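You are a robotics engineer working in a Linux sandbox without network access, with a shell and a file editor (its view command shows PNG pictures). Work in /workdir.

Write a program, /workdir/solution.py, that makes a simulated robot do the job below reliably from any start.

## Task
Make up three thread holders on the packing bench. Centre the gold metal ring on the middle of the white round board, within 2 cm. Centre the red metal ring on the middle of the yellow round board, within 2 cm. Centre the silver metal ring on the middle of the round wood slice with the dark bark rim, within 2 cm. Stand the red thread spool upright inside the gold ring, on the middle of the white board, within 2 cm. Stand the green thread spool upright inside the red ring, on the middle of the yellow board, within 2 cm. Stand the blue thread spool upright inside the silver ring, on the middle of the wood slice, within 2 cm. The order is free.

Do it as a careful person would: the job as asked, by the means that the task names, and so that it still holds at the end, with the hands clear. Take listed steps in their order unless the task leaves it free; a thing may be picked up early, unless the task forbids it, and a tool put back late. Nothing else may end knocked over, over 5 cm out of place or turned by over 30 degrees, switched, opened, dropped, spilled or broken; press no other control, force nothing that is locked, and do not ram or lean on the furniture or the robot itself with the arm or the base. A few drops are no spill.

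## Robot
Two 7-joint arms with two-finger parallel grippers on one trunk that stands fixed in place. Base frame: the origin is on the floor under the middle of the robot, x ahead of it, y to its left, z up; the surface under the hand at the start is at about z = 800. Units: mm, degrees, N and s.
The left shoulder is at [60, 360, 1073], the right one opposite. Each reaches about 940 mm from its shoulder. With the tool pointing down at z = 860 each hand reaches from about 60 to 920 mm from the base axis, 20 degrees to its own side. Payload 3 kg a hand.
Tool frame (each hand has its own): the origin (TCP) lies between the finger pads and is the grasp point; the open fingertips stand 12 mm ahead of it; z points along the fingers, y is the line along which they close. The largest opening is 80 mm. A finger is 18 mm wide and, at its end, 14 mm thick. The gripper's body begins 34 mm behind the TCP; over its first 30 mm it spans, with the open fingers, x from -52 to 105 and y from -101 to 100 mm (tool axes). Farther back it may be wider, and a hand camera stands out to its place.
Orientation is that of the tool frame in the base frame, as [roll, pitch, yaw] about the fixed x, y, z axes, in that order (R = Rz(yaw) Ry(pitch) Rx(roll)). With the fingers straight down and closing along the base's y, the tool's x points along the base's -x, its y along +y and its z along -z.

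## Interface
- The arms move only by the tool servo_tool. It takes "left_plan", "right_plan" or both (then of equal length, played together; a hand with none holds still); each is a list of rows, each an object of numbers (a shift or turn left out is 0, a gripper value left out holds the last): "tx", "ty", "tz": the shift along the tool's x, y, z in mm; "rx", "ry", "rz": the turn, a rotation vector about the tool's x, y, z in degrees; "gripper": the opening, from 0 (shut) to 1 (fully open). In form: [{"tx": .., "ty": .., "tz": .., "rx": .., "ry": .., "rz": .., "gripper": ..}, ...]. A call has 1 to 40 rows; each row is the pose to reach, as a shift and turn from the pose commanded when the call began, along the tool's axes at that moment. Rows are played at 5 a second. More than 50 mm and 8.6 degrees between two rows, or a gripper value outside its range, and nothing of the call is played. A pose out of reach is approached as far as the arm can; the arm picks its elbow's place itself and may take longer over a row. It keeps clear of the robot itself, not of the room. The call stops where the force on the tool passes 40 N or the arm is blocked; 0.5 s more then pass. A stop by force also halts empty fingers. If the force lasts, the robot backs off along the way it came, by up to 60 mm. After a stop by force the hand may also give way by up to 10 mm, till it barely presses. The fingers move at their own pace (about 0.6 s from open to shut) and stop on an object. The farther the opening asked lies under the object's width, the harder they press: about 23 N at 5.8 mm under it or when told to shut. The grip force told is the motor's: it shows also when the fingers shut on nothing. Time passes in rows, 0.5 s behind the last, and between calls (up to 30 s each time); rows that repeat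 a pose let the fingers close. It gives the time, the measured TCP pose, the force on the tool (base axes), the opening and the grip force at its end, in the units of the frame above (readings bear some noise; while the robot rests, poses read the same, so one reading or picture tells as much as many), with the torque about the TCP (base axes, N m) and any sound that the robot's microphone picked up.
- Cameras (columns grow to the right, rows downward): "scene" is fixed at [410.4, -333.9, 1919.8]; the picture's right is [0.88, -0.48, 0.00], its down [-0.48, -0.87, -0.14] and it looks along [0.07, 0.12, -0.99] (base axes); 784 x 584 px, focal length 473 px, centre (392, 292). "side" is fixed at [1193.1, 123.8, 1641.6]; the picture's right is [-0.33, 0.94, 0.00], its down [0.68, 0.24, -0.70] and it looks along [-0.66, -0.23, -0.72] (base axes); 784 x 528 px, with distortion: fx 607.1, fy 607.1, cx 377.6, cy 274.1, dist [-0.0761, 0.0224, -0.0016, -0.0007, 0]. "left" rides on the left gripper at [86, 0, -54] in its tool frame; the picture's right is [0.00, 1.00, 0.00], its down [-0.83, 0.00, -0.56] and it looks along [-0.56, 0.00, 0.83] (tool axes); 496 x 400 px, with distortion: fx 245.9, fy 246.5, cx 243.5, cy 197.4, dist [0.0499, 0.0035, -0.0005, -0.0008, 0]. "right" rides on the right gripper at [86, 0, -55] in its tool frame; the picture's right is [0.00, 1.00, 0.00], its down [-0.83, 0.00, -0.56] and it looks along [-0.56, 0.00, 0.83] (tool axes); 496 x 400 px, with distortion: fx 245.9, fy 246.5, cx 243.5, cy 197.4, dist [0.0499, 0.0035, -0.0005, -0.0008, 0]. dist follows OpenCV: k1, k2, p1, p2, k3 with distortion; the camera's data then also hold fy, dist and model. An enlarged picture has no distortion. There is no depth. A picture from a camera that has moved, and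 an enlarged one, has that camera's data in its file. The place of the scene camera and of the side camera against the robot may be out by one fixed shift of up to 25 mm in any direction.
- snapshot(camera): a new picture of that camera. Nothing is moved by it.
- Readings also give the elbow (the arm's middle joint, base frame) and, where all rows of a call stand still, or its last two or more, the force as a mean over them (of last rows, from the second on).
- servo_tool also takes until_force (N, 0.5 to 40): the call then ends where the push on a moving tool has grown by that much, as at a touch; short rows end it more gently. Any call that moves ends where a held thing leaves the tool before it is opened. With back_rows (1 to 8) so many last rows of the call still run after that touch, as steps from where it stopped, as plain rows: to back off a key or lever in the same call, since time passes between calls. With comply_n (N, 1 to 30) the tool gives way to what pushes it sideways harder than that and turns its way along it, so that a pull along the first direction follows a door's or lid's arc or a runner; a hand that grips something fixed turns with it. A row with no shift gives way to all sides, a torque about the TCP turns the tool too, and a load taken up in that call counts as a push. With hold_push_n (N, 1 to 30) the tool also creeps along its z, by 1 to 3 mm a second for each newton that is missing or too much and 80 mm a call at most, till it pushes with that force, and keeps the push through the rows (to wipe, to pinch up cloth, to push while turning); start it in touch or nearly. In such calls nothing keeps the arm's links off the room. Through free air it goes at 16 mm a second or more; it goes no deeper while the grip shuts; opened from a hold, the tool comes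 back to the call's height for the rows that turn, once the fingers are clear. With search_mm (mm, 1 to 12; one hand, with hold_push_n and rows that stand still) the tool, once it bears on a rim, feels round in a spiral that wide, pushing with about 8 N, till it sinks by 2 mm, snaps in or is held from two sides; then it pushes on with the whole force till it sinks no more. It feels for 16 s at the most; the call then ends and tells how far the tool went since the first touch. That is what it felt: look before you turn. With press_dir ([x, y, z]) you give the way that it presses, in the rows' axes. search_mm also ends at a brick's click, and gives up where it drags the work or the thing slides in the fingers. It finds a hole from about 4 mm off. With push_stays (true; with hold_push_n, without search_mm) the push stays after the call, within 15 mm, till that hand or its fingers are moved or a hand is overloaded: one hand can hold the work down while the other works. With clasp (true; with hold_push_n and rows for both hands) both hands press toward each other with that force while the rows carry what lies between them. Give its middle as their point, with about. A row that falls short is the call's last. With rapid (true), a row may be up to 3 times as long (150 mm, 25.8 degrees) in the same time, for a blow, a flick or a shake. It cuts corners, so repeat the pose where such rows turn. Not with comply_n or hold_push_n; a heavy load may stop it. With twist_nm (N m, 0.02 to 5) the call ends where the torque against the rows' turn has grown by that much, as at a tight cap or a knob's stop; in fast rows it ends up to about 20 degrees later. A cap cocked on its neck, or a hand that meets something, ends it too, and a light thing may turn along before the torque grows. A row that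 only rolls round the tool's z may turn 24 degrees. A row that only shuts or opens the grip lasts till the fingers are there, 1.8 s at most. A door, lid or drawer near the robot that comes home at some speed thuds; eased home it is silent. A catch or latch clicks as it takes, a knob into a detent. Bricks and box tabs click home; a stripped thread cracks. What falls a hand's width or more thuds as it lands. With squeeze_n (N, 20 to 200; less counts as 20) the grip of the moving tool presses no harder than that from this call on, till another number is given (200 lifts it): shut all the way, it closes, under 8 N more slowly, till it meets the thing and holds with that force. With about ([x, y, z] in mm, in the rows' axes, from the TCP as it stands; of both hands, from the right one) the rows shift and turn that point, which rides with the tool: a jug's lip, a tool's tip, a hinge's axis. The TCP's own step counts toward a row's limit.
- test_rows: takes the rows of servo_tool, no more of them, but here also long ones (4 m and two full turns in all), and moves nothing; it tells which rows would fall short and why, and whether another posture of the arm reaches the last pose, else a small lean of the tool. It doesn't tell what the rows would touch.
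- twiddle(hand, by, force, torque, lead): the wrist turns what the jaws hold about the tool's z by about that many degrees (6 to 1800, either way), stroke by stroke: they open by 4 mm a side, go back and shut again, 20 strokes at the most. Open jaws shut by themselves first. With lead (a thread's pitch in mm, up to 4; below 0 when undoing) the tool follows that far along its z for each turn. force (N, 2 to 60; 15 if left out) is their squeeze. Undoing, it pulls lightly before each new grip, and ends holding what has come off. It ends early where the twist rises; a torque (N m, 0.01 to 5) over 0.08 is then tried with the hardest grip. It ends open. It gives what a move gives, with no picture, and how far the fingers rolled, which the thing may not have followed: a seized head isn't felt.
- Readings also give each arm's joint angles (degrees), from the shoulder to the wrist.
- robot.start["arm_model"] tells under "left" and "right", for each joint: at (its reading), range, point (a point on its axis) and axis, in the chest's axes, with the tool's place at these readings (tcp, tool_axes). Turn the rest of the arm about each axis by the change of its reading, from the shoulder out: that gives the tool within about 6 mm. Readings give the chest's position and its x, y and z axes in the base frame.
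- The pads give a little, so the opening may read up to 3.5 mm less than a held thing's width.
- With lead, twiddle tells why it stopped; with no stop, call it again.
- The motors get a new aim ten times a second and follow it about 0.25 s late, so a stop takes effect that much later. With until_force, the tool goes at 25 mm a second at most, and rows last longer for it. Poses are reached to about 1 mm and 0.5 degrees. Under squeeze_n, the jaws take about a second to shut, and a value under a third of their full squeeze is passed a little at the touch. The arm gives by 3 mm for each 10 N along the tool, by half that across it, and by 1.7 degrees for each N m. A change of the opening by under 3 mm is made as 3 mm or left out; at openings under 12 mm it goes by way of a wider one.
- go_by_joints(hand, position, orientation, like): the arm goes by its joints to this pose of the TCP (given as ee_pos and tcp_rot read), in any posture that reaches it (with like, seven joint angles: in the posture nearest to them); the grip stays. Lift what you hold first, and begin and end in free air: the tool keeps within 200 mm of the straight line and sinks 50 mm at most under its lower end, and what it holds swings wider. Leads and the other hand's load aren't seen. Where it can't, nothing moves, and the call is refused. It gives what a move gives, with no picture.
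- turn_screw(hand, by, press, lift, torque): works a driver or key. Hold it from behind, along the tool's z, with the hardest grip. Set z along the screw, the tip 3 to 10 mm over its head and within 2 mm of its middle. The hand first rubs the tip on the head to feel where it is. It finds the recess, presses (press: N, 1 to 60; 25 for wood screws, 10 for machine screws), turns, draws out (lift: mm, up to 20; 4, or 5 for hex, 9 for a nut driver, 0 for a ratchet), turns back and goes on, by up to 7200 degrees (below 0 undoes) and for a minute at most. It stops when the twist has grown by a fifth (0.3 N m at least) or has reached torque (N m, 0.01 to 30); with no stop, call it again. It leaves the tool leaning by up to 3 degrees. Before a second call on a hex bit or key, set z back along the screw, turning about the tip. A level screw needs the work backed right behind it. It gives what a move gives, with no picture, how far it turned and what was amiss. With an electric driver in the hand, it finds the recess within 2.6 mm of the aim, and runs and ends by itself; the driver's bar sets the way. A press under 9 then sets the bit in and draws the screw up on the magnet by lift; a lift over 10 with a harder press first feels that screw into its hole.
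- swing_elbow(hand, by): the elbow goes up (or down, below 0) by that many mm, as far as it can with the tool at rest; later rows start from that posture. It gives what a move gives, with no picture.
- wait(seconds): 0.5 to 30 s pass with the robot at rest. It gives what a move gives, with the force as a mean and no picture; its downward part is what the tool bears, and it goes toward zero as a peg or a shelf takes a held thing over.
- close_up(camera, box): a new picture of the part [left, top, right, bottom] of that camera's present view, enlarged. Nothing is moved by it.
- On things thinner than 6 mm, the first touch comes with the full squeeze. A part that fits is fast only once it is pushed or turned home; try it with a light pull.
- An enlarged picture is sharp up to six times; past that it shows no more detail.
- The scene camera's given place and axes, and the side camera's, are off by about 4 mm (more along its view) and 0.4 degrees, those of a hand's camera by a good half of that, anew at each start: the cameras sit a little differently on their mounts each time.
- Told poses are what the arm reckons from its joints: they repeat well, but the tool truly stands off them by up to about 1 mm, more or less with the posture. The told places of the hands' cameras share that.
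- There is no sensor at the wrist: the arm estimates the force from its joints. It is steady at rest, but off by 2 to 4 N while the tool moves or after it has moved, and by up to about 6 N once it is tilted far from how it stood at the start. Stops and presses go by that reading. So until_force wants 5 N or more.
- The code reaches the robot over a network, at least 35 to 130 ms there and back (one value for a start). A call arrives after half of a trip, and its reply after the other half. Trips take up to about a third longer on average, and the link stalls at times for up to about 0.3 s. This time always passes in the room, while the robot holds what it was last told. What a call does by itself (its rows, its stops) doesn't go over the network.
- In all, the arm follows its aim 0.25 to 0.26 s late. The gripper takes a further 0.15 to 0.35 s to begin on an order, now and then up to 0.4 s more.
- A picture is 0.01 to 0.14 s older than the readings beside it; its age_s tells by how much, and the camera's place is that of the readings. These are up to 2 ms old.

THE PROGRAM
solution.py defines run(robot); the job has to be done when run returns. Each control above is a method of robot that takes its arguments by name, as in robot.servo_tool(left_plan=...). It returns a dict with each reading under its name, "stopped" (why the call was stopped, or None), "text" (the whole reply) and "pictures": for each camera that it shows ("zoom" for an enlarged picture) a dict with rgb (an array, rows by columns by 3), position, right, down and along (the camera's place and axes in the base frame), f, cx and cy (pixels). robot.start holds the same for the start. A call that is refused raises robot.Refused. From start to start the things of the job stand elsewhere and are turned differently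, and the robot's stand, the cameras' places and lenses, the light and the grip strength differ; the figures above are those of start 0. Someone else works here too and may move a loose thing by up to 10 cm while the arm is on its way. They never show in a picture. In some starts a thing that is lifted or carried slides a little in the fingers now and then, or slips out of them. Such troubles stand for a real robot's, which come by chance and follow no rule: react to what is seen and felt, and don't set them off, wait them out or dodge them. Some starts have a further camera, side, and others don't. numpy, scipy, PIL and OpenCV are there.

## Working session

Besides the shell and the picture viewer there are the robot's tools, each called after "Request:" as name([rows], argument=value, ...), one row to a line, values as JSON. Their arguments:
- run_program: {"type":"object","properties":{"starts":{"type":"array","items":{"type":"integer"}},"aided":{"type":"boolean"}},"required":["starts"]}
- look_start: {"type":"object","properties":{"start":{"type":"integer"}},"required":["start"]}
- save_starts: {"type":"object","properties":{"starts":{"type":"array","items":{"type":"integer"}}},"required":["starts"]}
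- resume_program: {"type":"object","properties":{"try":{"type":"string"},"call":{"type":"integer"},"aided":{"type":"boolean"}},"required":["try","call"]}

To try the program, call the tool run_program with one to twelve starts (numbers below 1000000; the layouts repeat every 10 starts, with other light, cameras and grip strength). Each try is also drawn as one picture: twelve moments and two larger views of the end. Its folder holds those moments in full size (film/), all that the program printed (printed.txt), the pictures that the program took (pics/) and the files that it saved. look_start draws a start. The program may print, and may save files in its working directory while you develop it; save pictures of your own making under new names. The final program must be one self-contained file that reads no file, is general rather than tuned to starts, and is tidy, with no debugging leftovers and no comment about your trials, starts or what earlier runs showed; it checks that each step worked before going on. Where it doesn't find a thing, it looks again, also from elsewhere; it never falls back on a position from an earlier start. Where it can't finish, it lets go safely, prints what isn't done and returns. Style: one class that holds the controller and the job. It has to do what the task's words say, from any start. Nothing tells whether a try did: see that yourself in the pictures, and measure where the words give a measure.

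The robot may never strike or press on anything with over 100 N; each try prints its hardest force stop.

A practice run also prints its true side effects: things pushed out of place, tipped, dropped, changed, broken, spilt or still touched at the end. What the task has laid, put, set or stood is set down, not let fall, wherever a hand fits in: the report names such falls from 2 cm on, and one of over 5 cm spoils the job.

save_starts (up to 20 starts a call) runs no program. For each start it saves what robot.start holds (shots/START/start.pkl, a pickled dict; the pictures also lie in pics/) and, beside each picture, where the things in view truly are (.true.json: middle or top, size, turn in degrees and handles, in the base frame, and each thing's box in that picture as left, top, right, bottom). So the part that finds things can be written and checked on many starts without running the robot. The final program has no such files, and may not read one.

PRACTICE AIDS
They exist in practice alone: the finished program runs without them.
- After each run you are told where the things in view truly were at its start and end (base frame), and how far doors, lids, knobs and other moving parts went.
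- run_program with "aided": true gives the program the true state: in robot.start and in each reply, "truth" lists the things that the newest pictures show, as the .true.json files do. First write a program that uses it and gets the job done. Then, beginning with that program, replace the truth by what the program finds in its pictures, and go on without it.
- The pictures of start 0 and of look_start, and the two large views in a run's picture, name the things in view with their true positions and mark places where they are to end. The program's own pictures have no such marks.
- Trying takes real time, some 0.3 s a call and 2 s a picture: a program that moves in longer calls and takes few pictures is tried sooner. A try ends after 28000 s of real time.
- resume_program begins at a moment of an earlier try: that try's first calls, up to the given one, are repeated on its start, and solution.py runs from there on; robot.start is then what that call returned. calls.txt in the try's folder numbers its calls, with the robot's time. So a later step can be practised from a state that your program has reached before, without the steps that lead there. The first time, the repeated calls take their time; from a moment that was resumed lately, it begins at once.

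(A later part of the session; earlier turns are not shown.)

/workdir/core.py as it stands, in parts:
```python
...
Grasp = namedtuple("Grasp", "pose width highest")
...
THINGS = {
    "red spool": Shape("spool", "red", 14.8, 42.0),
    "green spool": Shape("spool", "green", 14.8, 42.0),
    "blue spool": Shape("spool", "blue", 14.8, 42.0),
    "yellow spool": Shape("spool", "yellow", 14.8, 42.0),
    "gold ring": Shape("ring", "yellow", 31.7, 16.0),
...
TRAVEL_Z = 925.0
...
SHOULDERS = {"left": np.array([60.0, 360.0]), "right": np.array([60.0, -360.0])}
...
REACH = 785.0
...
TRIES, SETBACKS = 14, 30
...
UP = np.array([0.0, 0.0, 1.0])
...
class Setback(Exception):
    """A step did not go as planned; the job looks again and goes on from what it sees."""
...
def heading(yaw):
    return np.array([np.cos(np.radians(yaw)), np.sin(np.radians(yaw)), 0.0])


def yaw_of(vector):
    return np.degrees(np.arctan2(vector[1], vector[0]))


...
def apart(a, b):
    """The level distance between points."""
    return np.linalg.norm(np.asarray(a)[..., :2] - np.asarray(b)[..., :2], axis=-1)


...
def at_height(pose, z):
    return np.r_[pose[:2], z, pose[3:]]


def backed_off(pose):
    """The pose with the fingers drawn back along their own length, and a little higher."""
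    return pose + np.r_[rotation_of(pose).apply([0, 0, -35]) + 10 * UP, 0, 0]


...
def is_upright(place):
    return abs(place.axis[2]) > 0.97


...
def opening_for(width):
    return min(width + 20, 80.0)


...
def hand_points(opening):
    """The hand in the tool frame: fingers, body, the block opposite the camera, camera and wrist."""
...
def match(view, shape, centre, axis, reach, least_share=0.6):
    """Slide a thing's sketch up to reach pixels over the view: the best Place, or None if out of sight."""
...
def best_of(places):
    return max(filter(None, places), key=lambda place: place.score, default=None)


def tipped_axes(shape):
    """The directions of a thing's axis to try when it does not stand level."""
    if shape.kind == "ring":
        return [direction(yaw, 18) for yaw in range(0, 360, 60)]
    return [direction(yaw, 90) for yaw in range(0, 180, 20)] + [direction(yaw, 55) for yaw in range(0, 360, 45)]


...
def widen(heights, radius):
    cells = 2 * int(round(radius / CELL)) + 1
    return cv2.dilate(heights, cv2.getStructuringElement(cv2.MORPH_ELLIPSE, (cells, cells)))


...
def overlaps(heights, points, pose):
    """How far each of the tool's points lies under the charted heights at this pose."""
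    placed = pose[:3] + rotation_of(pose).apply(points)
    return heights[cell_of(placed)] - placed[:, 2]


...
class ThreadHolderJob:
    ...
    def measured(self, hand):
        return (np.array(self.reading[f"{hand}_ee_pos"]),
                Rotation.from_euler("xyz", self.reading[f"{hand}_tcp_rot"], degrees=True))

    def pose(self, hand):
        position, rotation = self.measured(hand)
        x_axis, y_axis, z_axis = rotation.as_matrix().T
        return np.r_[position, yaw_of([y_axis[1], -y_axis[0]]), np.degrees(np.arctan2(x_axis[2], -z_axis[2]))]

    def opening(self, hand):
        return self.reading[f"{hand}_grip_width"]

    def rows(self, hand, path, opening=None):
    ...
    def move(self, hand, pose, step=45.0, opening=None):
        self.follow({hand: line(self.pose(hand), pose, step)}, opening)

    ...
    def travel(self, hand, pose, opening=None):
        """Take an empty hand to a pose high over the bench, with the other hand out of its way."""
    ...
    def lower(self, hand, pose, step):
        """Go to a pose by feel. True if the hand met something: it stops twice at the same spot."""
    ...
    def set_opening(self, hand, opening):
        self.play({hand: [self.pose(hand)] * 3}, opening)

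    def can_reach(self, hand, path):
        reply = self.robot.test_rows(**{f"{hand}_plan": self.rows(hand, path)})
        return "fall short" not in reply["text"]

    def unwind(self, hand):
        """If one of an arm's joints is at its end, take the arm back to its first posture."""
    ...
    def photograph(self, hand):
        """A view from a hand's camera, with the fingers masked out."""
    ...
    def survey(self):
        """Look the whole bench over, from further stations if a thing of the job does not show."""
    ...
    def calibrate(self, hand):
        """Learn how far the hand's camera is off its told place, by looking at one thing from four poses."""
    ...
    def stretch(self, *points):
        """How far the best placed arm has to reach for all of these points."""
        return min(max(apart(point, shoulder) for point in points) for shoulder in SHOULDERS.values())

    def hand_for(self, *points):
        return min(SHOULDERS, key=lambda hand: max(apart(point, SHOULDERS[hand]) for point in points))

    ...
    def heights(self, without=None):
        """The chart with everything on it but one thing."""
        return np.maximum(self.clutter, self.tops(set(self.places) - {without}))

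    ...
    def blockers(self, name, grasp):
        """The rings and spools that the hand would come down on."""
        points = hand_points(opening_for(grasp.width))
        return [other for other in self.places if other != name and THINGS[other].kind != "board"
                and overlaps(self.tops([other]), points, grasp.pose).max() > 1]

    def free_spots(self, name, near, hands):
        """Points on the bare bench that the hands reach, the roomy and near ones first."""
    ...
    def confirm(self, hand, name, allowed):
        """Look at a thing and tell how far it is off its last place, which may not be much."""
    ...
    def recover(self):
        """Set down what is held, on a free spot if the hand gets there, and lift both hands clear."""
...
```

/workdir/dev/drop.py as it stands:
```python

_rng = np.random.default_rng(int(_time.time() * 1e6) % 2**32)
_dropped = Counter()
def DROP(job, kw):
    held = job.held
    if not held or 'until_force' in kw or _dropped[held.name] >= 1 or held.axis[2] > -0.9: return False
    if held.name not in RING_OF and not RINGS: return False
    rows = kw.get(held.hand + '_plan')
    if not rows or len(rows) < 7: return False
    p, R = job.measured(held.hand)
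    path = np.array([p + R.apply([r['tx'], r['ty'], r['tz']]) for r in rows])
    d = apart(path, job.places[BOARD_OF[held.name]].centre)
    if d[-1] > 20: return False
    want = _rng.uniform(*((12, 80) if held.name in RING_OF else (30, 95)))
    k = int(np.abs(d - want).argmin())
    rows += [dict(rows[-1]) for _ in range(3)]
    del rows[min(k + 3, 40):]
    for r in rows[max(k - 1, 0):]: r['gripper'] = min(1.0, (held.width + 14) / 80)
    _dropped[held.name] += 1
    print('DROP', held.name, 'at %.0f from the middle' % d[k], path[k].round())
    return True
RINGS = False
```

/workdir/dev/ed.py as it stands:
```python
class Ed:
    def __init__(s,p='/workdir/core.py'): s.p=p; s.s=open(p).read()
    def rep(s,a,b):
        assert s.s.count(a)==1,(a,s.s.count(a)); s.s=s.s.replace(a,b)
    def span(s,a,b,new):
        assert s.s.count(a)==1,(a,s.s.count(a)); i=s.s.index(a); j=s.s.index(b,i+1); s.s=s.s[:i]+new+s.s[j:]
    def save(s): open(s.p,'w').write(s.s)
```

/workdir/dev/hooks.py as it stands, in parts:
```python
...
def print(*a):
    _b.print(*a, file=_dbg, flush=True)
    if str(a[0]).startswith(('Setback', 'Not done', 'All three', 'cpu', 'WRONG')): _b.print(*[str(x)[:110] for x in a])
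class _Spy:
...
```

Request:
resume_program(try="016_start53", call=279, aided=true)

```text
start 53: the program ran to its end; ended at 419 s after 3 calls; force stops 1, the hardest at 40 N; side effects: round board was pushed out of place; picture: runs/019_start53/film.png
truly, at the start (base frame, mm): wire coil middle [640.0, -246.0, 808.0], turned -113.0 degrees; round board middle [625.0, -100.0, 804.0], turned 90.0 degrees; wire coil middle [585.0, 329.0, 808.0], turned 72.0 degrees; round board middle [599.0, 62.0, 804.0], turned -142.0 degrees; wire coil middle [634.0, -643.0, 808.0], turned 169.0 degrees; wood slice middle [594.0, -368.0, 806.0], turned -35.0 degrees; thread spool middle [682.0, 232.0, 821.0], turned 174.0 degrees; thread spool middle [720.0, 138.0, 821.0], turned -147.0 degrees; thread spool middle [539.0, -192.0, 821.0], turned 105.0 degrees; thread spool middle [690.0, 340.0, 821.0], turned 90.0 degrees; badge front middle [810.0, 240.0, 803.0], turned 90.0 degrees; leather tag middle [820.0, 115.0, 802.0], turned -90.0 degrees; badge back middle [810.0, 310.0, 803.0], turned 90.0 degrees; leather tag middle [820.0, 50.0, 802.0], turned -90.0 degrees; rubber stamp middle [810.0, -285.0, 835.0], turned -90.0 degrees; badge back middle [810.0, 380.0, 803.0], turned 90.0 degrees
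truly, at the end (base frame, mm): wire coil middle [657.0, -223.0, 816.0], turned -124.0 degrees; round board middle [659.0, -183.0, 804.0], turned 85.0 degrees; wire coil middle [614.0, -125.0, 813.0], turned 76.0 degrees; round board middle [599.0, 62.0, 804.0], turned -142.0 degrees; wire coil middle [597.0, -443.0, 808.0], turned 170.0 degrees; wood slice middle [594.0, -366.0, 806.0], turned -35.0 degrees; thread spool middle [682.0, 232.0, 821.0], turned 174.0 degrees; thread spool middle [720.0, 138.0, 821.0], turned -147.0 degrees; thread spool middle [539.0, -192.0, 821.0], turned 105.0 degrees; wooden plaque middle [810.0, -600.0, 806.0], turned -90.0 degrees; wooden plaque middle [810.0, -500.0, 806.0], turned -90.0 degrees; glue stick middle [810.0, -700.0, 844.0], turned -90.0 degrees; ink pad middle [810.0, -390.0, 807.0], turned 90.0 degrees; crayon box middle [810.0, -780.0, 855.0], turned -90.0 degrees; bead pot middle [920.0, -530.0, 818.0], turned 90.0 degrees; bead pot middle [920.0, -600.0, 818.0], turned 90.0 degrees
[ 588.4 -552.1  854.5    1.2  -42.3] [-77.5, 42.8, 57.8, 142.3, 20.6, -26.5, -62.3] [182.1, -586.0, 1275.0]
every row is in reach
['right_ee_pos: [588.2, -552.8, 825.0]', 'right_tcp_rot: [180.0, 42.3, -178.8]', 'right_ft_force: [-1.9, -2.4, 0.3]', 'right_torque: [-0.04, -0.12, 0.31]', 'right_grip_width: 0.0', 'right_grip_force: 19.5', 'right_joint angles: [-75.2, 48.0, 54.3, 140.7, 18.0, -29.5, -63.5]', 'right_elbow: [193.0, -601.1, 1249.0]', "right joints allow a turn about the tool's z of: [200.0, -210.0]"]
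every row is in reach
```

```bash
cd /workdir && python3 - <<'E'
import sys; sys.path.insert(0,'dev')
from ed import Ed
e=Ed()
e.rep('''        self.held = None

    # Moving''','''        self.held = None
        self.failed_grasps = []

    # Moving''')
e.rep('''            choices.append((crowding + 5 * lift + 0.1 * abs(yaw) + width, Grasp(pose, width, centre[2] + high)))
''','''            failures = sum(apart(pose, failed) < 15 and abs(yaw - failed[3]) < 25 for failed in self.failed_grasps)
            cost = crowding + 5 * lift + 20 * failures + 0.1 * abs(yaw) + width
            choices.append((cost, Grasp(pose, width, centre[2] + high)))
''')
e.span('''        if self.blockers(name, grasp):
            raise Setback(f"something stands too near''','''    def confirm(self''','''        if self.blockers(name, grasp):
            raise Setback(f"something stands too near the {name}")
        try:
            self.grip(hand, name, grasp)
        except Setback:
            self.failed_grasps.append(pose)
            raise

    def grip(self, hand, name, grasp):
        """Lower the open fingers round a thing by feel, see that it is there, and shut them on it."""
        place, shape = self.places[name], THINGS[name]
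        if self.lower(hand, grasp.pose, 5):
            if self.pose(hand)[2] > grasp.highest:
                raise Setback(f"the hand met something on its way down to the {name}")
            self.move(hand, at_height(grasp.pose, self.pose(hand)[2] + 1.5))
        if is_upright(place):
            view, axes = self.photograph(hand), [UP] + (tipped_axes(shape) if shape.kind == "ring" else [])
            found = best_of(match(view, shape, place.centre, axis, 24) for axis in axes)
            if found is None or found.score < 0.35:
                raise Setback(f"the {name} is not between the fingers")
        self.set_opening(hand, 0)
        if abs(self.opening(hand) - grasp.width) > 6:
            self.set_opening(hand, opening_for(grasp.width))
            raise Setback(f"the fingers did not get the {name}")
        position, rotation = self.measured(hand)
        self.held = SimpleNamespace(name=name, hand=hand, width=self.opening(hand),
                                    axis=rotation.inv().apply(place.axis),
                                    offset=rotation.inv().apply(place.centre - position) * [1, 0, 1])
        del self.places[name]

''')
e.rep('''        pose, width, highest = grasp = plan()
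''','''        pose, width, _ = grasp = plan()
''')
e.rep('''                path = [at_height(grasp, TRAVEL_Z), grasp, at_height(stand, stand[2] + 40), stand, backed_off(stand)]
                if self.can_reach(hand, path):
''','''                over, beyond = at_height(stand, stand[2] + 30), stand + [0, 0, -10, 0, 5 * np.sign(swung)]
                if self.can_reach(hand, [at_height(grasp, TRAVEL_Z), grasp, np.r_[over[:4], pitch], over,
                                         beyond, backed_off(stand)]):
''')
e.rep('''        heights = widen(self.heights(name), 15)
        spots = self.free_spots(name, place.centre, [self.hand_for(place.centre)])
''','''        hand, heights = self.hand_for(place.centre), widen(self.heights(name), 15)
        spots = [spot for spot in self.free_spots(name, place.centre, [hand]) if self.hand_for(spot) == hand]
''')
e.save()
E
grep -n "def pick" -A28 core.py
```

```text
788:    def pick(self, hand, name, plan):
789-        """Take a thing by the Grasp that plan() gives, looking at it afresh at each stage of the way down."""
790-        pose, width, _ = plan()
791-        opening = opening_for(width)
792-        self.travel(hand, np.r_[pose[:2], TRAVEL_Z, pose[3], 0], opening)
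793-        self.confirm(hand, name, 25)
794-        pose, width, _ = grasp = plan()
795-        opening = opening_for(width)
796-        ready = pose[2] + max(overlaps(widen(self.heights(), 10), hand_points(opening), pose).max() + 12, 40)
797-        if abs(pose[3] - self.pose(hand)[3]) > 15 or pose[4]:
798-            self.move(hand, at_height(pose, max(ready, TRAVEL_Z)))
799-        self.move(hand, at_height(pose, ready), 25, opening)
800-        if not pose[4]:
801-            pose[:2] += self.confirm(hand, name, 8)
802-            self.move(hand, at_height(pose, ready))
803-        if self.blockers(name, grasp):
804-            raise Setback(f"something stands too near the {name}")
805-        try:
806-            self.grip(hand, name, grasp)
807-        except Setback:
808-            self.failed_grasps.append(pose)
809-            raise
810-
811-    def grip(self, hand, name, grasp):
812-        """Lower the open fingers round a thing by feel, see that it is there, and shut them on it."""
813-        place, shape = self.places[name], THINGS[name]
814-        if self.lower(hand, grasp.pose, 5):
815-            if self.pose(hand)[2] > grasp.highest:
816-                raise Setback(f"the hand met something on its way down to the {name}")
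```

```bash
cd /workdir && python3 - <<'E'
import sys; sys.path.insert(0,'dev')
from ed import Ed
e=Ed()
e.span('''        pose, width, _ = plan()
''','''    def grip(self''','''        grasp = plan()
        self.travel(hand, np.r_[grasp.pose[:2], TRAVEL_Z, grasp.pose[3], 0], opening_for(grasp.width))
        self.confirm(hand, name, 25)
        grasp = plan()
        pose, opening = grasp.pose, opening_for(grasp.width)
        ready = pose[2] + max(overlaps(widen(self.heights(), 10), hand_points(opening), pose).max() + 12, 40)
        if abs(pose[3] - self.pose(hand)[3]) > 15 or pose[4]:
            self.move(hand, at_height(pose, max(ready, TRAVEL_Z)))
        self.move(hand, at_height(pose, ready), 25, opening)
        if not pose[4]:
            grasp = grasp._replace(pose=pose + np.r_[self.confirm(hand, name, 8), 0, 0, 0])
            self.move(hand, at_height(grasp.pose, ready))
        if self.blockers(name, grasp):
            raise Setback(f"something stands too near the {name}")
        try:
            self.grip(hand, name, grasp)
        except Setback:
            self.failed_grasps.append(grasp.pose)
            raise

''')
e.save()
E
sed -i "s/startswith(('Setback', 'Not done', 'All three', 'cpu', 'WRONG'))/startswith(('Not done', 'cpu'))/" dev/hooks.py
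(cat core.py dev/hooks.py; echo "REACH = 700.0") > solution.py; python3 -c "import ast;ast.parse(open('solution.py').read())"
```

```text
(no output)
```

Request:
run_program(starts=[60,61,63,69], aided=true)

```text
start 60: the program ran to its end; ended at 238 s after 166 calls; force stops 0; side effects: none; picture: runs/020_start60/film.png
truly, at the start (base frame, mm): wire coil middle [626.0, -199.0, 808.0], turned -113.0 degrees; round board middle [594.0, 6.0, 804.0], turned 172.0 degrees; wire coil middle [641.0, 267.0, 808.0], turned 169.0 degrees; round board middle [704.0, 153.0, 804.0], turned 89.0 degrees; wire coil middle [548.0, -622.0, 808.0], turned 71.0 degrees; wood slice middle [594.0, -317.0, 806.0], turned 88.0 degrees; thread spool middle [708.0, 31.0, 821.0], turned -134.0 degrees; thread spool middle [591.0, 373.0, 821.0], turned 69.0 degrees; thread spool middle [701.0, -41.0, 821.0], turned 109.0 degrees; leather tag middle [820.0, 165.0, 802.0], turned -90.0 degrees; leather tag middle [820.0, 100.0, 802.0], turned -90.0 degrees; badge front middle [810.0, 290.0, 803.0], turned 90.0 degrees; thread spool middle [690.0, 390.0, 821.0], turned 90.0 degrees; badge back middle [810.0, 360.0, 803.0], turned 90.0 degrees; badge back middle [810.0, 430.0, 803.0], turned 90.0 degrees; flat kit box middle [840.0, -90.0, 815.0], turned -90.0 degrees
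truly, at the end (base frame, mm): wire coil middle [595.0, 5.0, 816.0], turned -113.0 degrees; round board middle [594.0, 6.0, 804.0], turned 172.0 degrees; wire coil middle [707.0, 151.0, 816.0], turned 169.0 degrees; round board middle [704.0, 153.0, 804.0], turned 89.0 degrees; wire coil middle [594.0, -318.0, 820.0], turned 71.0 degrees; wood slice middle [594.0, -317.0, 806.0], turned 88.0 degrees; thread spool middle [593.0, 4.0, 829.0], turned -134.0 degrees; thread spool middle [708.0, 150.0, 829.0], turned 71.0 degrees; thread spool middle [593.0, -319.0, 833.0], turned 108.0 degrees; thread spool middle [690.0, 390.0, 821.0], turned 90.0 degrees; paint pot middle [810.0, 510.0, 818.0], turned 90.0 degrees
cpu 14 real 272

start 61: the program ran to its end; ended at 418 s after 332 calls; force stops 0; side effects: none; picture: runs/020_start61/film.png
truly, at the start (base frame, mm): wire coil middle [676.0, -191.0, 808.0], turned 0.0 degrees; round board middle [695.0, -70.0, 804.0], turned -5.0 degrees; wire coil middle [646.0, 252.0, 808.0], turned -57.0 degrees; round board middle [618.0, 110.0, 804.0], turned -31.0 degrees; wire coil middle [711.0, -568.0, 808.0], turned -68.0 degrees; wood slice middle [570.0, -299.0, 806.0], turned -18.0 degrees; thread spool middle [746.0, 121.0, 821.0], turned 126.0 degrees; thread spool middle [574.0, 357.0, 821.0], turned 19.0 degrees; thread spool middle [700.0, -351.0, 821.0], turned -72.0 degrees; leather tag middle [820.0, 100.0, 802.0], turned -90.0 degrees; leather tag middle [820.0, 165.0, 802.0], turned -90.0 degrees; thread spool middle [690.0, 390.0, 821.0], turned 90.0 degrees; badge front middle [810.0, 290.0, 803.0], turned 90.0 degrees
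truly, at the end (base frame, mm): wire coil middle [697.0, -69.0, 816.0], turned 0.0 degrees; round board middle [695.0, -70.0, 804.0], turned -5.0 degrees; wire coil middle [617.0, 110.0, 816.0], turned -56.0 degrees; round board middle [618.0, 110.0, 804.0], turned -31.0 degrees; wire coil middle [574.0, -298.0, 820.0], turned -67.0 degrees; wood slice middle [570.0, -299.0, 806.0], turned -18.0 degrees; thread spool middle [588.0, -10.0, 821.0], turned 125.0 degrees; thread spool middle [615.0, 110.0, 829.0], turned 19.0 degrees; thread spool middle [576.0, -298.0, 833.0], turned -72.0 degrees; thread spool middle [690.0, 390.0, 821.0], turned 90.0 degrees; paint pot middle [810.0, 510.0, 818.0], turned 90.0 degrees; glue stick middle [810.0, -650.0, 844.0], turned -90.0 degrees
Not done: red spool
cpu 23 real 476

start 63: the program ran to its end; ended at 246 s after 168 calls; force stops 0; side effects: none; picture: runs/020_start63/film.png
truly, at the start (base frame, mm): wire coil middle [640.0, -246.0, 808.0], turned -113.0 degrees; round board middle [625.0, -100.0, 804.0], turned 90.0 degrees; wire coil middle [585.0, 329.0, 808.0], turned 72.0 degrees; round board middle [599.0, 62.0, 804.0], turned -142.0 degrees; wire coil middle [634.0, -643.0, 808.0], turned 169.0 degrees; wood slice middle [594.0, -368.0, 806.0], turned -35.0 degrees; thread spool middle [682.0, 232.0, 821.0], turned 174.0 degrees; thread spool middle [720.0, 138.0, 821.0], turned -147.0 degrees; thread spool middle [539.0, -192.0, 821.0], turned 105.0 degrees; thread spool middle [690.0, 340.0, 821.0], turned 90.0 degrees; leather tag middle [820.0, 115.0, 802.0], turned -90.0 degrees; leather tag middle [820.0, 50.0, 802.0], turned -90.0 degrees; badge front middle [810.0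, 240.0, 803.0], turned 90.0 degrees; badge back middle [810.0, 310.0, 803.0], turned 90.0 degrees; badge back middle [810.0, 380.0, 803.0], turned 90.0 degrees
truly, at the end (base frame, mm): wire coil middle [623.0, -101.0, 816.0], turned -113.0 degrees; round board middle [625.0, -100.0, 804.0], turned 90.0 degrees; wire coil middle [598.0, 62.0, 816.0], turned 72.0 degrees; round board middle [599.0, 62.0, 804.0], turned -142.0 degrees; wire coil middle [597.0, -368.0, 820.0], turned 169.0 degrees; wood slice middle [594.0, -368.0, 806.0], turned -35.0 degrees; thread spool middle [625.0, -102.0, 829.0], turned 178.0 degrees; thread spool middle [600.0, 64.0, 829.0], turned -147.0 degrees; thread spool middle [599.0, -369.0, 833.0], turned 106.0 degrees; thread spool middle [690.0, 340.0, 821.0], turned 90.0 degrees; paint pot middle [810.0, 535.0, 818.0], turned 90.0 degrees
cpu 16 real 282

start 69: the program ran to its end; ended at 303 s after 226 calls; force stops 0; side effects: none; picture: runs/020_start69/film.png
truly, at the start (base frame, mm): wire coil middle [655.0, -100.0, 808.0], turned 95.0 degrees; round board middle [610.0, 33.0, 804.0], turned -20.0 degrees; wire coil middle [559.0, 493.0, 808.0], turned -150.0 degrees; round board middle [588.0, 231.0, 804.0], turned -163.0 degrees; wire coil middle [611.0, -481.0, 808.0], turned 129.0 degrees; wood slice middle [555.0, -225.0, 806.0], turned 139.0 degrees; thread spool middle [752.0, 135.0, 821.0], turned 178.0 degrees; thread spool middle [745.0, 369.0, 821.0], turned 122.0 degrees; thread spool middle [738.0, -181.0, 821.0], turned -142.0 degrees; thread spool middle [690.0, 440.0, 821.0], turned 90.0 degrees; badge front middle [810.0, 340.0, 803.0], turned 90.0 degrees; leather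 tag middle [820.0, 215.0, 802.0], turned -90.0 degrees; badge back middle [810.0, 410.0, 803.0], turned 90.0 degrees; rubber stamp middle [810.0, -185.0, 835.0], turned -90.0 degrees; leather tag middle [820.0, 150.0, 802.0], turned -90.0 degrees; ink pad middle [810.0, -290.0, 807.0], turned 90.0 degrees
truly, at the end (base frame, mm): wire coil middle [609.0, 33.0, 816.0], turned 96.0 degrees; round board middle [610.0, 33.0, 804.0], turned -20.0 degrees; wire coil middle [586.0, 231.0, 816.0], turned -151.0 degrees; round board middle [588.0, 231.0, 804.0], turned -163.0 degrees; wire coil middle [555.0, -225.0, 820.0], turned 127.0 degrees; wood slice middle [555.0, -225.0, 806.0], turned 139.0 degrees; thread spool middle [610.0, 33.0, 829.0], turned -171.0 degrees; thread spool middle [588.0, 232.0, 829.0], turned 122.0 degrees; thread spool middle [556.0, -225.0, 833.0], turned -142.0 degrees; thread spool middle [690.0, 440.0, 821.0], turned 90.0 degrees; glue stick middle [810.0, -600.0, 844.0], turned -90.0 degrees; paint pot middle [810.0, 560.0, 818.0], turned 90.0 degrees
cpu 21 real 352
```

```bash
cd /workdir && python3 - <<'E'
import sys; sys.path.insert(0,'dev')
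from ed import Ed
e=Ed()
e.rep('''        elif self.stretch(place.centre, goal) > REACH:''','''        elif self.stretch(place.centre, goal) > max(REACH, self.stretch(place.centre), self.stretch(goal)):''')
e.save()
import glob,re,collections,numpy as np
S=collections.defaultdict(list)
for f in glob.glob('runs/0[12][0-9]_start*/dbg.txt'):
    for l in open(f):
        ctx='look' if l.strip().startswith('look') else 'aim' if l.strip().startswith('aim') else 'survey'
        for m in re.finditer(r'((?:red|green|blue|yellow|gold|silver|white|wood) \w+) \[\s*([-\d.]+)\s+([-\d.]+)\s+([-\d.]+)\s*\] s([\d.]+)',l):
            z=float(m.group(4)); n=m.group(1)
            on = ('ring' in n and z>815) or ('spool' in n and z>825)
            S[n,ctx,on].append((float(m.group(5)),f[5:16]))
for k in sorted(S):
    v=sorted(S[k]); a=np.array([x[0] for x in v])
    print(k,len(a),'min',v[0],'p5 %.2f med %.2f'%(np.percentile(a,5),np.median(a)))
E
grep -c WRONG runs/0[12]*/dbg.txt | grep -v ":0"; grep -h WRONG runs/01[26]*/dbg.txt runs/02*/dbg.txt | head -20
```

```text
('blue spool', 'look', False) 132 min (0.75, '016_start55') p5 0.82 med 0.87
('blue spool', 'look', True) 65 min (0.84, '011_start35') p5 0.85 med 0.87
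('blue spool', 'survey', False) 151 min (0.65, '011_start3/') p5 0.71 med 0.76
('blue spool', 'survey', True) 2 min (0.87, '016_start51') p5 0.87 med 0.87
('gold ring', 'aim', True) 30 min (0.76, '016_start52') p5 0.76 med 0.80
('gold ring', 'look', False) 102 min (0.63, '016_start48') p5 0.70 med 0.86
('gold ring', 'look', True) 70 min (0.63, '016_start54') p5 0.70 med 0.76
('gold ring', 'survey', False) 55 min (0.55, '014_start41') p5 0.63 med 0.77
('gold ring', 'survey', True) 98 min (0.47, '016_start55') p5 0.50 med 0.57
('green spool', 'look', False) 115 min (0.73, '016_start48') p5 0.80 med 0.89
('green spool', 'look', True) 72 min (0.81, '016_start55') p5 0.82 med 0.85
('green spool', 'survey', False) 127 min (0.62, '012_start43') p5 0.73 med 0.80
('green spool', 'survey', True) 26 min (0.69, '012_start45') p5 0.73 med 0.76
('red ring', 'aim', True) 32 min (0.88, '012_start44') p5 0.89 med 0.90
('red ring', 'look', False) 86 min (0.64, '016_start48') p5 0.85 med 0.89
('red ring', 'look', True) 66 min (0.85, '011_start3/') p5 0.86 med 0.88
('red ring', 'survey', False) 66 min (0.64, '016_start55') p5 0.78 med 0.82
('red ring', 'survey', True) 87 min (0.74, '012_start45') p5 0.77 med 0.81
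('red spool', 'look', False) 225 min (0.7, '012_start43') p5 0.74 med 0.84
('red spool', 'look', True) 68 min (0.65, '011_start35') p5 0.66 med 0.71
('red spool', 'survey', False) 122 min (0.66, '011_start36') p5 0.71 med 0.76
('red spool', 'survey', True) 31 min (0.56, '016_start52') p5 0.58 med 0.68
('silver ring', 'aim', True) 31 min (0.82, '012_start47') p5 0.86 med 0.89
('silver ring', 'look', False) 108 min (0.66, '016_start49') p5 0.68 med 0.86
('silver ring', 'look', True) 64 min (0.67, '016_start50') p5 0.82 med 0.85
('silver ring', 'survey', False) 92 min (0.64, '016_start49') p5 0.65 med 0.78
('silver ring', 'survey', True) 61 min (0.75, '012_start42') p5 0.76 med 0.80
('white board', 'aim', False) 62 min (0.93, '020_start63') p5 0.94 med 0.96
('white board', 'look', False) 94 min (0.94, '012_start47') p5 0.95 med 0.96
('white board', 'survey', False) 153 min (0.89, '012_start43') p5 0.91 med 0.93
('wood slice', 'aim', False) 62 min (0.59, '016_start51') p5 0.66 med 0.76
('wood slice', 'look', False) 94 min (0.68, '014_start41') p5 0.69 med 0.76
('wood slice', 'survey', False) 153 min (0.65, '020_start69') p5 0.74 med 0.78
('yellow board', 'aim', False) 64 min (0.87, '011_start36') p5 0.94 med 0.96
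('yellow board', 'look', False) 96 min (0.93, '016_start49') p5 0.95 med 0.96
('yellow board', 'survey', False) 153 min (0.9, '011_start36') p5 0.92 med 0.94
('yellow spool', 'survey', False) 153 min (0.63, '016_start55') p5 0.65 med 0.71
runs/011_start33/dbg.txt:1
```

```bash
cd /workdir && python3 - <<'E'
import sys; sys.path.insert(0,'dev')
from ed import Ed
e=Ed()
e.rep('''    def calibrate(self, hand):
        """Learn how far the hand's camera is off its told place, by looking at one thing from four poses."""
        name = min(self.places, key=lambda thing: apart(self.places[thing].centre, SHOULDERS[hand])
                   + 300 * (THINGS[thing].kind != "ring"))
        place, shots, error = self.places[name], [], np.zeros(3)
''','''    def calibrate(self, hand, attempt):
        """Learn how far the hand's camera is off its told place, by looking at one thing from four poses.

        The nearest ring serves best; each further attempt takes the next best thing.
        """
        ranks = {name: apart(place.centre, SHOULDERS[hand]) + 300 * (THINGS[name].kind != "ring")
                 for name, place in self.places.items() if apart(place.centre, SHOULDERS[hand]) < REACH}
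        if not ranks:
            raise Setback(f"nothing is in the {hand} hand's reach")
        name = sorted(ranks, key=ranks.get)[attempt % len(ranks)]
        place, shots, error = self.places[name], [], np.zeros(3)
''')
e.rep('''                            self.calibrate(hand)
''','''                            self.calibrate(hand, setbacks)
''')
e.rep('''        tries = Counter()
        inspected, setback = False, True
        while tries["setbacks"] < SETBACKS:
''','''        """Survey, move one thing after another, and inspect; after a setback, begin again with a survey."""
        tries, setbacks = Counter(), 0
        surveyed = inspected = False
        while setbacks < MOST_SETBACKS:
''')
e.rep('''                if setback:
                    self.recover()''','''                if not surveyed:
                    self.recover()''')
e.rep('''                    inspected = setback = False
''','''                    surveyed = True
''')
e.rep('''                tries["setbacks"] += 1
                setback = True
''','''                setbacks += 1
                surveyed = inspected = False
''')
e.rep('TRIES, SETBACKS = 14, 30','MOST_TRIES, MOST_SETBACKS = 14, 30')
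e.rep('tries[name] < TRIES','tries[name] < MOST_TRIES')
e.rep('''            self.unwind(hand)

''','''            with suppress(self.robot.Refused):
                self.unwind(hand)

''')
e.rep('''        lowest = point[:2] + (shape.radius * heading(yaw_of(axis))[:2] if shape.kind == "ring" and axis[2] < 0.99 else 0)
''','''        leans = shape.kind == "ring" and axis[2] < 0.99
        lowest = point[:2] + leans * shape.radius * heading(yaw_of(axis))[:2]
''')
e.save()
E
awk 'length>118{print FILENAME": "FNR": "length}' core.py; python3 -m pyflakes core.py 2>&1 | head; python3 - <<'E'
import ast,re
src=open('/workdir/core.py').read(); t=ast.parse(src)
names=[n.name for n in ast.walk(t) if isinstance(n,ast.FunctionDef)]+[x.id for n in t.body if isinstance(n,ast.Assign) for tt in n.targets for x in ast.walk(tt) if isinstance(x,ast.Name)]
for n in names:
    if len(re.findall(r'\b'+n+r'\b',src))<2: print('unused',n)
E
sed -n '/    # The job/,$p' core.py
```

```text
python3.13: No module named pyflakes
unused __init__
    # The job

    def next_thing(self, tries):
        """A thing that is out of place and can be worked on: rings first, the troublesome ones last."""
        ready = [name for name, board in BOARD_OF.items()
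                 if name in self.places and board in self.places and tries[name] < MOST_TRIES
                 and not self.in_place(name) and (name not in RING_OF or self.in_place(RING_OF[name]))]
        return min(ready, key=lambda name: (tries[name] // 4, self.has_fallen(name)), default=None)

    def inspect(self):
        """Take a close look at each board and at what is on it."""
        for board in filter(self.places.get, dict.fromkeys(BOARD_OF.values())):
            centre = self.places[board].centre
            hand = self.hand_for(centre)
            self.travel(hand, np.r_[centre[:2], TRAVEL_Z, 0, 0], 80)
            self.look(hand, board, *[name for name in BOARD_OF if BOARD_OF[name] == board and self.in_place(name)])

    def work(self):
        """Survey, move one thing after another, and inspect; after a setback, begin again with a survey."""
        tries, setbacks = Counter(), 0
        surveyed = inspected = False
        while setbacks < MOST_SETBACKS:
            name = self.next_thing(tries)
            try:
                if not surveyed:
                    self.recover()
                    self.survey()
                    for hand in SHOULDERS:
                        if hand not in self.camera_errors:
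                            self.calibrate(hand, setbacks)
                    surveyed = True
                elif name:
                    tries[name] += 1
                    inspected = False
                    self.advance(name)
                elif not inspected:
                    self.inspect()
                    inspected = True
                else:
                    return
            except (Setback, self.robot.Refused) as trouble:
                print(f"Setback: {trouble}")
                setbacks += 1
                surveyed = inspected = False

    def run(self):
        self.work()
        with suppress(Setback, self.robot.Refused):
            self.recover()
            self.move_both(PARKED)
        undone = [name for name in BOARD_OF if not self.in_place(name)]
        print(f"Not done: {', '.join(undone)}" if undone else "All three thread holders are made up.")


def run(robot):
    ThreadHolderJob(robot).run()
```

```bash
cd /workdir && python3 - <<'E'
s=open('dev/drop.py').read()
s=s.replace("    _dropped[held.name] += 1\n","    rows += [dict(rows[-1], gripper=0.0) for _ in range(min(2, 40 - len(rows)))]\n    _dropped[held.name] += 1\n").replace("(30, 95)","(25, 70)")
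open('dev/drop.py','w').write(s)
E
(cat core.py dev/hooks.py dev/drop.py; echo "RINGS = True") > solution.py
```

```text
(no output)
```

Request:
run_program(starts=[70,71,72,73,74,76,77,79], aided=true)

```text
start 70: the program ran to its end; ended at 372 s after 256 calls; force stops 0; side effects: none; picture: runs/021_start70/film.png
truly, at the start (base frame, mm): wire coil middle [626.0, -199.0, 808.0], turned -113.0 degrees; round board middle [594.0, 6.0, 804.0], turned 172.0 degrees; wire coil middle [641.0, 267.0, 808.0], turned 169.0 degrees; round board middle [704.0, 153.0, 804.0], turned 89.0 degrees; wire coil middle [548.0, -622.0, 808.0], turned 71.0 degrees; wood slice middle [594.0, -317.0, 806.0], turned 88.0 degrees; thread spool middle [708.0, 31.0, 821.0], turned -134.0 degrees; thread spool middle [591.0, 373.0, 821.0], turned 69.0 degrees; thread spool middle [701.0, -41.0, 821.0], turned 109.0 degrees; thread spool middle [690.0, 390.0, 821.0], turned 90.0 degrees; rubber stamp middle [810.0, -235.0, 835.0], turned -90.0 degrees; leather tag middle [820.0, 165.0, 802.0], turned -90.0 degrees; leather tag middle [820.0, 100.0, 802.0], turned -90.0 degrees; ink pad middle [810.0, -340.0, 807.0], turned 90.0 degrees; badge front middle [810.0, 290.0, 803.0], turned 90.0 degrees; flat kit box middle [840.0, -90.0, 815.0], turned -90.0 degrees
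truly, at the end (base frame, mm): wire coil middle [595.0, 11.0, 816.0], turned -113.0 degrees; round board middle [593.0, 6.0, 804.0], turned 172.0 degrees; wire coil middle [707.0, 153.0, 816.0], turned 169.0 degrees; round board middle [704.0, 153.0, 804.0], turned 89.0 degrees; wire coil middle [597.0, -316.0, 820.0], turned 72.0 degrees; wood slice middle [594.0, -317.0, 806.0], turned 88.0 degrees; thread spool middle [592.0, 11.0, 829.0], turned -136.0 degrees; thread spool middle [705.0, 154.0, 829.0], turned 72.0 degrees; thread spool middle [596.0, -317.0, 833.0], turned 108.0 degrees; thread spool middle [690.0, 390.0, 821.0], turned 90.0 degrees; paint pot middle [810.0, 510.0, 818.0], turned 90.0 degrees; glue stick middle [810.0, -650.0, 844.0], turned -90.0 degrees
cpu 35 real 430

start 71: the program ran to its end; ended at 490 s after 319 calls; force stops 0; side effects: none; picture: runs/021_start71/film.png
truly, at the start (base frame, mm): wire coil middle [676.0, -191.0, 808.0], turned 0.0 degrees; round board middle [695.0, -70.0, 804.0], turned -5.0 degrees; wire coil middle [646.0, 252.0, 808.0], turned -57.0 degrees; round board middle [618.0, 110.0, 804.0], turned -31.0 degrees; wire coil middle [711.0, -568.0, 808.0], turned -68.0 degrees; wood slice middle [570.0, -299.0, 806.0], turned -18.0 degrees; thread spool middle [746.0, 121.0, 821.0], turned 126.0 degrees; thread spool middle [574.0, 357.0, 821.0], turned 19.0 degrees; thread spool middle [700.0, -351.0, 821.0], turned -73.0 degrees; leather tag middle [820.0, 100.0, 802.0], turned -90.0 degrees; leather tag middle [820.0, 165.0, 802.0], turned -90.0 degrees; rubber stamp middle [810.0, -235.0, 835.0], turned -90.0 degrees; thread spool middle [690.0, 390.0, 821.0], turned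 90.0 degrees; badge front middle [810.0, 290.0, 803.0], turned 90.0 degrees; ink pad middle [810.0, -340.0, 807.0], turned 90.0 degrees
truly, at the end (base frame, mm): wire coil middle [698.0, -71.0, 816.0], turned 0.0 degrees; round board middle [695.0, -70.0, 804.0], turned -5.0 degrees; wire coil middle [617.0, 110.0, 816.0], turned -57.0 degrees; round board middle [618.0, 110.0, 804.0], turned -31.0 degrees; wire coil middle [638.0, -247.0, 820.0], turned -68.0 degrees; wood slice middle [634.0, -246.0, 806.0], turned -19.0 degrees; thread spool middle [695.0, -72.0, 829.0], turned 117.0 degrees; thread spool middle [620.0, 110.0, 829.0], turned 1.0 degrees; thread spool middle [639.0, -247.0, 833.0], turned -72.0 degrees; thread spool middle [690.0, 390.0, 821.0], turned 90.0 degrees; paint pot middle [810.0, 510.0, 818.0], turned 90.0 degrees; glue stick middle [810.0, -650.0, 844.0], turned -90.0 degrees
cpu 46 real 572

start 72: the program ran to its end; ended at 458 s after 310 calls; force stops 0; side effects: none; picture: runs/021_start72/film.png
truly, at the start (base frame, mm): wire coil middle [620.0, -172.0, 808.0], turned 73.0 degrees; round board middle [591.0, -34.0, 804.0], turned -54.0 degrees; wire coil middle [605.0, 381.0, 808.0], turned 159.0 degrees; round board middle [678.0, 141.0, 804.0], turned 109.0 degrees; wire coil middle [605.0, -465.0, 808.0], turned 168.0 degrees; wood slice middle [646.0, -347.0, 806.0], turned 107.0 degrees; thread spool middle [730.0, -139.0, 821.0], turned -174.0 degrees; thread spool middle [539.0, 287.0, 821.0], turned -160.0 degrees; thread spool middle [543.0, -158.0, 821.0], turned 133.0 degrees; rubber stamp middle [810.0, -235.0, 835.0], turned -90.0 degrees; ink pad middle [810.0, -340.0,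 807.0], turned 90.0 degrees; flat kit box middle [840.0, -90.0, 815.0], turned -90.0 degrees; rubber stamp middle [895.0, -235.0, 835.0], turned -90.0 degrees; thread spool middle [690.0, 390.0, 821.0], turned 90.0 degrees; wooden plaque middle [810.0, -450.0, 806.0], turned -90.0 degrees; leather tag middle [820.0, 165.0, 802.0], turned -90.0 degrees
truly, at the end (base frame, mm): wire coil middle [590.0, -36.0, 816.0], turned 74.0 degrees; round board middle [591.0, -34.0, 804.0], turned -54.0 degrees; wire coil middle [678.0, 139.0, 816.0], turned 159.0 degrees; round board middle [678.0, 141.0, 804.0], turned 109.0 degrees; wire coil middle [646.0, -347.0, 820.0], turned 168.0 degrees; wood slice middle [646.0, -347.0, 806.0], turned 107.0 degrees; thread spool middle [589.0, -37.0, 829.0], turned -142.0 degrees; thread spool middle [680.0, 138.0, 829.0], turned -160.0 degrees; thread spool middle [648.0, -347.0, 833.0], turned 101.0 degrees; thread spool middle [690.0, 390.0, 821.0], turned 90.0 degrees; paint pot middle [810.0, 510.0, 818.0], turned 90.0 degrees
cpu 46 real 561

start 73: the program ran to its end; ended at 409 s after 273 calls; force stops 0; side effects: none; picture: runs/021_start73/film.png
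truly, at the start (base frame, mm): wire coil middle [640.0, -246.0, 808.0], turned -113.0 degrees; round board middle [625.0, -100.0, 804.0], turned 90.0 degrees; wire coil middle [585.0, 329.0, 808.0], turned 72.0 degrees; round board middle [599.0, 62.0, 804.0], turned -142.0 degrees; wire coil middle [634.0, -643.0, 808.0], turned 169.0 degrees; wood slice middle [594.0, -368.0, 806.0], turned -35.0 degrees; thread spool middle [682.0, 232.0, 821.0], turned 174.0 degrees; thread spool middle [720.0, 138.0, 821.0], turned -147.0 degrees; thread spool middle [539.0, -192.0, 821.0], turned 105.0 degrees; rubber stamp middle [810.0, -285.0, 835.0], turned -90.0 degrees; ink pad middle [810.0, -390.0, 807.0], turned 90.0 degrees; thread spool middle [690.0, 340.0, 821.0], turned 90.0 degrees; wooden plaque middle [810.0, -500.0, 806.0], turned -90.0 degrees; leather tag middle [820.0, 50.0, 802.0], turned -90.0 degrees; leather tag middle [820.0, 115.0, 802.0], turned -90.0 degrees; rubber stamp middle [895.0, -285.0, 835.0], turned -90.0 degrees
truly, at the end (base frame, mm): wire coil middle [695.0, -104.0, 816.0], turned -113.0 degrees; round board middle [696.0, -103.0, 804.0], turned 89.0 degrees; wire coil middle [597.0, 62.0, 816.0], turned 72.0 degrees; round board middle [599.0, 62.0, 804.0], turned -142.0 degrees; wire coil middle [593.0, -367.0, 820.0], turned 164.0 degrees; wood slice middle [595.0, -367.0, 806.0], turned -35.0 degrees; thread spool middle [695.0, -104.0, 829.0], turned 179.0 degrees; thread spool middle [600.0, 61.0, 829.0], turned -145.0 degrees; thread spool middle [593.0, -367.0, 833.0], turned 106.0 degrees; thread spool middle [690.0, 340.0, 821.0], turned 90.0 degrees; paint pot middle [810.0, 535.0, 818.0], turned 90.0 degrees;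 paint pot middle [810.0, 460.0, 818.0], turned 90.0 degrees
cpu 37 real 469

start 74: the program ran to its end; ended at 490 s after 328 calls; force stops 0; side effects: none; picture: runs/021_start74/film.png
truly, at the start (base frame, mm): wire coil middle [683.0, -206.0, 808.0], turned -89.0 degrees; round board middle [582.0, -56.0, 804.0], turned -92.0 degrees; wire coil middle [641.0, 472.0, 808.0], turned 145.0 degrees; round board middle [591.0, 94.0, 804.0], turned -172.0 degrees; wire coil middle [702.0, -579.0, 808.0], turned 19.0 degrees; wood slice middle [563.0, -237.0, 806.0], turned 60.0 degrees; thread spool middle [708.0, -139.0, 821.0], turned 91.0 degrees; thread spool middle [658.0, 341.0, 821.0], turned -100.0 degrees; thread spool middle [714.0, -313.0, 821.0], turned -142.0 degrees; ink pad middle [810.0, -340.0, 807.0], turned 90.0 degrees; rubber stamp middle [810.0, -235.0, 835.0], turned -90.0 degrees; wooden plaque middle [810.0, -450.0, 806.0], turned -90.0 degrees; thread spool middle [690.0, 390.0, 821.0], turned 90.0 degrees; leather tag middle [820.0, 165.0, 802.0], turned -90.0 degrees; leather tag middle [820.0, 100.0, 802.0], turned -90.0 degrees; acrylic bottle middle [920.0, -345.0, 849.0], turned -90.0 degrees
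truly, at the end (base frame, mm): wire coil middle [581.0, -55.0, 816.0], turned -89.0 degrees; round board middle [582.0, -56.0, 804.0], turned -92.0 degrees; wire coil middle [592.0, 96.0, 816.0], turned 146.0 degrees; round board middle [591.0, 94.0, 804.0], turned -171.0 degrees; wire coil middle [559.0, -234.0, 820.0], turned 23.0 degrees; wood slice middle [563.0, -237.0, 806.0], turned 60.0 degrees; thread spool middle [580.0, -53.0, 829.0], turned 36.0 degrees; thread spool middle [591.0, 97.0, 829.0], turned -165.0 degrees; thread spool middle [562.0, -233.0, 833.0], turned -143.0 degrees; thread spool middle [690.0, 390.0, 821.0], turned 90.0 degrees; paint pot middle [810.0, 510.0, 818.0], turned 90.0 degrees; glue stick middle [810.0, -650.0, 844.0], turned -90.0 degrees
cpu 48 real 596

start 76: the program ran to its end; ended at 398 s after 255 calls; force stops 0; side effects: thread spool tipped; picture: runs/021_start76/film.png
truly, at the start (base frame, mm): wire coil middle [719.0, -132.0, 808.0], turned 72.0 degrees; round board middle [618.0, -8.0, 804.0], turned -87.0 degrees; wire coil middle [573.0, 451.0, 808.0], turned -27.0 degrees; round board middle [669.0, 190.0, 804.0], turned -82.0 degrees; wire coil middle [627.0, -490.0, 808.0], turned 134.0 degrees; wood slice middle [611.0, -244.0, 806.0], turned -8.0 degrees; thread spool middle [532.0, 156.0, 821.0], turned 130.0 degrees; thread spool middle [664.0, 471.0, 821.0], turned 99.0 degrees; thread spool middle [526.0, -109.0, 821.0], turned -47.0 degrees; rubber stamp middle [810.0, -235.0, 835.0], turned -90.0 degrees; thread spool middle [690.0, 390.0, 821.0], turned 90.0 degrees; flat kit box middle [840.0, -90.0, 815.0], turned -90.0 degrees; ink pad middle [810.0, -340.0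, 807.0], turned 90.0 degrees; rubber stamp middle [895.0, -235.0, 835.0], turned -90.0 degrees; acrylic bottle middle [920.0, -345.0, 849.0], turned -90.0 degrees; wooden plaque middle [810.0, -450.0, 806.0], turned -90.0 degrees
truly, at the end (base frame, mm): wire coil middle [616.0, -7.0, 816.0], turned 72.0 degrees; round board middle [618.0, -8.0, 804.0], turned -88.0 degrees; wire coil middle [667.0, 189.0, 816.0], turned -26.0 degrees; round board middle [669.0, 189.0, 804.0], turned -82.0 degrees; wire coil middle [610.0, -240.0, 820.0], turned 135.0 degrees; wood slice middle [611.0, -244.0, 806.0], turned -8.0 degrees; thread spool middle [616.0, -8.0, 829.0], turned 131.0 degrees; thread spool middle [667.0, 189.0, 829.0], turned -39.0 degrees; thread spool middle [609.0, -240.0, 833.0], turned -47.0 degrees; thread spool middle [690.0, 390.0, 821.0], turned 90.0 degrees; paint pot middle [810.0, 510.0, 818.0], turned 90.0 degrees; glue stick middle [810.0, -650.0, 844.0], turned -90.0 degrees
cpu 47 real 478

start 77: the program ran to its end; ended at 553 s after 365 calls; force stops 0; side effects: none; picture: runs/021_start77/film.png
truly, at the start (base frame, mm): wire coil middle [677.0, -249.0, 808.0], turned -118.0 degrees; round board middle [650.0, -73.0, 804.0], turned -90.0 degrees; wire coil middle [568.0, 355.0, 808.0], turned -154.0 degrees; round board middle [576.0, 136.0, 804.0], turned -46.0 degrees; wire coil middle [538.0, -595.0, 808.0], turned 64.0 degrees; wood slice middle [692.0, -488.0, 806.0], turned 21.0 degrees; thread spool middle [716.0, -175.0, 821.0], turned -106.0 degrees; thread spool middle [716.0, 290.0, 821.0], turned -115.0 degrees; thread spool middle [543.0, -158.0, 821.0], turned -28.0 degrees; thread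 spool middle [690.0, 390.0, 821.0], turned 90.0 degrees; leather tag middle [820.0, 165.0, 802.0], turned -90.0 degrees; badge front middle [810.0, 290.0, 803.0], turned 90.0 degrees; leather tag middle [820.0, 100.0, 802.0], turned -90.0 degrees; badge back middle [810.0, 360.0, 803.0], turned 90.0 degrees; badge back middle [810.0, 430.0, 803.0], turned 90.0 degrees; ink pad middle [810.0, -340.0, 807.0], turned 90.0 degrees
truly, at the end (base frame, mm): wire coil middle [649.0, -73.0, 816.0], turned -123.0 degrees; round board middle [650.0, -73.0, 804.0], turned -90.0 degrees; wire coil middle [577.0, 135.0, 816.0], turned -158.0 degrees; round board middle [576.0, 136.0, 804.0], turned -46.0 degrees; wire coil middle [694.0, -487.0, 820.0], turned 68.0 degrees; wood slice middle [692.0, -488.0, 806.0], turned 21.0 degrees; thread spool middle [648.0, -72.0, 829.0], turned -145.0 degrees; thread spool middle [575.0, 136.0, 829.0], turned -63.0 degrees; thread spool middle [695.0, -487.0, 833.0], turned -28.0 degrees; thread spool middle [690.0, 390.0, 821.0], turned 90.0 degrees; paint pot middle [810.0, 510.0, 818.0], turned 90.0 degrees; glue stick middle [810.0, -650.0, 844.0], turned -90.0 degrees
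cpu 54 real 661

start 79: the program ran to its end; ended at 363 s after 256 calls; force stops 0; side effects: none; picture: runs/021_start79/film.png
truly, at the start (base frame, mm): wire coil middle [655.0, -100.0, 808.0], turned 95.0 degrees; round board middle [610.0, 33.0, 804.0], turned -20.0 degrees; wire coil middle [559.0, 493.0, 808.0], turned -150.0 degrees; round board middle [588.0, 231.0, 804.0], turned -163.0 degrees; wire coil middle [611.0, -481.0, 808.0], turned 129.0 degrees; wood slice middle [555.0, -225.0, 806.0], turned 139.0 degrees; thread spool middle [752.0, 135.0, 821.0], turned 178.0 degrees; thread spool middle [745.0, 369.0, 821.0], turned 122.0 degrees; thread spool middle [738.0, -181.0, 821.0], turned -142.0 degrees; leather tag middle [820.0, 215.0, 802.0], turned -90.0 degrees; thread spool middle [690.0, 440.0, 821.0], turned 90.0 degrees; badge front middle [810.0, 340.0, 803.0], turned 90.0 degrees; leather tag middle [820.0, 150.0, 802.0], turned -90.0 degrees; badge back middle [810.0, 410.0, 803.0], turned 90.0 degrees; rubber stamp middle [810.0, -185.0, 835.0], turned -90.0 degrees; badge back middle [810.0, 480.0, 803.0], turned 90.0 degrees
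truly, at the end (base frame, mm): wire coil middle [607.0, 35.0, 816.0], turned 95.0 degrees; round board middle [609.0, 33.0, 804.0], turned -20.0 degrees; wire coil middle [587.0, 230.0, 816.0], turned -152.0 degrees; round board middle [588.0, 231.0, 804.0], turned -163.0 degrees; wire coil middle [559.0, -225.0, 820.0], turned 129.0 degrees; wood slice middle [555.0, -225.0, 806.0], turned 139.0 degrees; thread spool middle [606.0, 34.0, 829.0], turned 153.0 degrees; thread spool middle [587.0, 230.0, 829.0], turned 120.0 degrees; thread spool middle [561.0, -224.0, 833.0], turned -143.0 degrees; thread spool middle [690.0, 440.0, 821.0], turned 90.0 degrees; glue stick middle [810.0, -600.0, 844.0], turned -90.0 degrees; paint pot middle [810.0, 560.0, 818.0], turned 90.0 degrees
cpu 35 real 426
```

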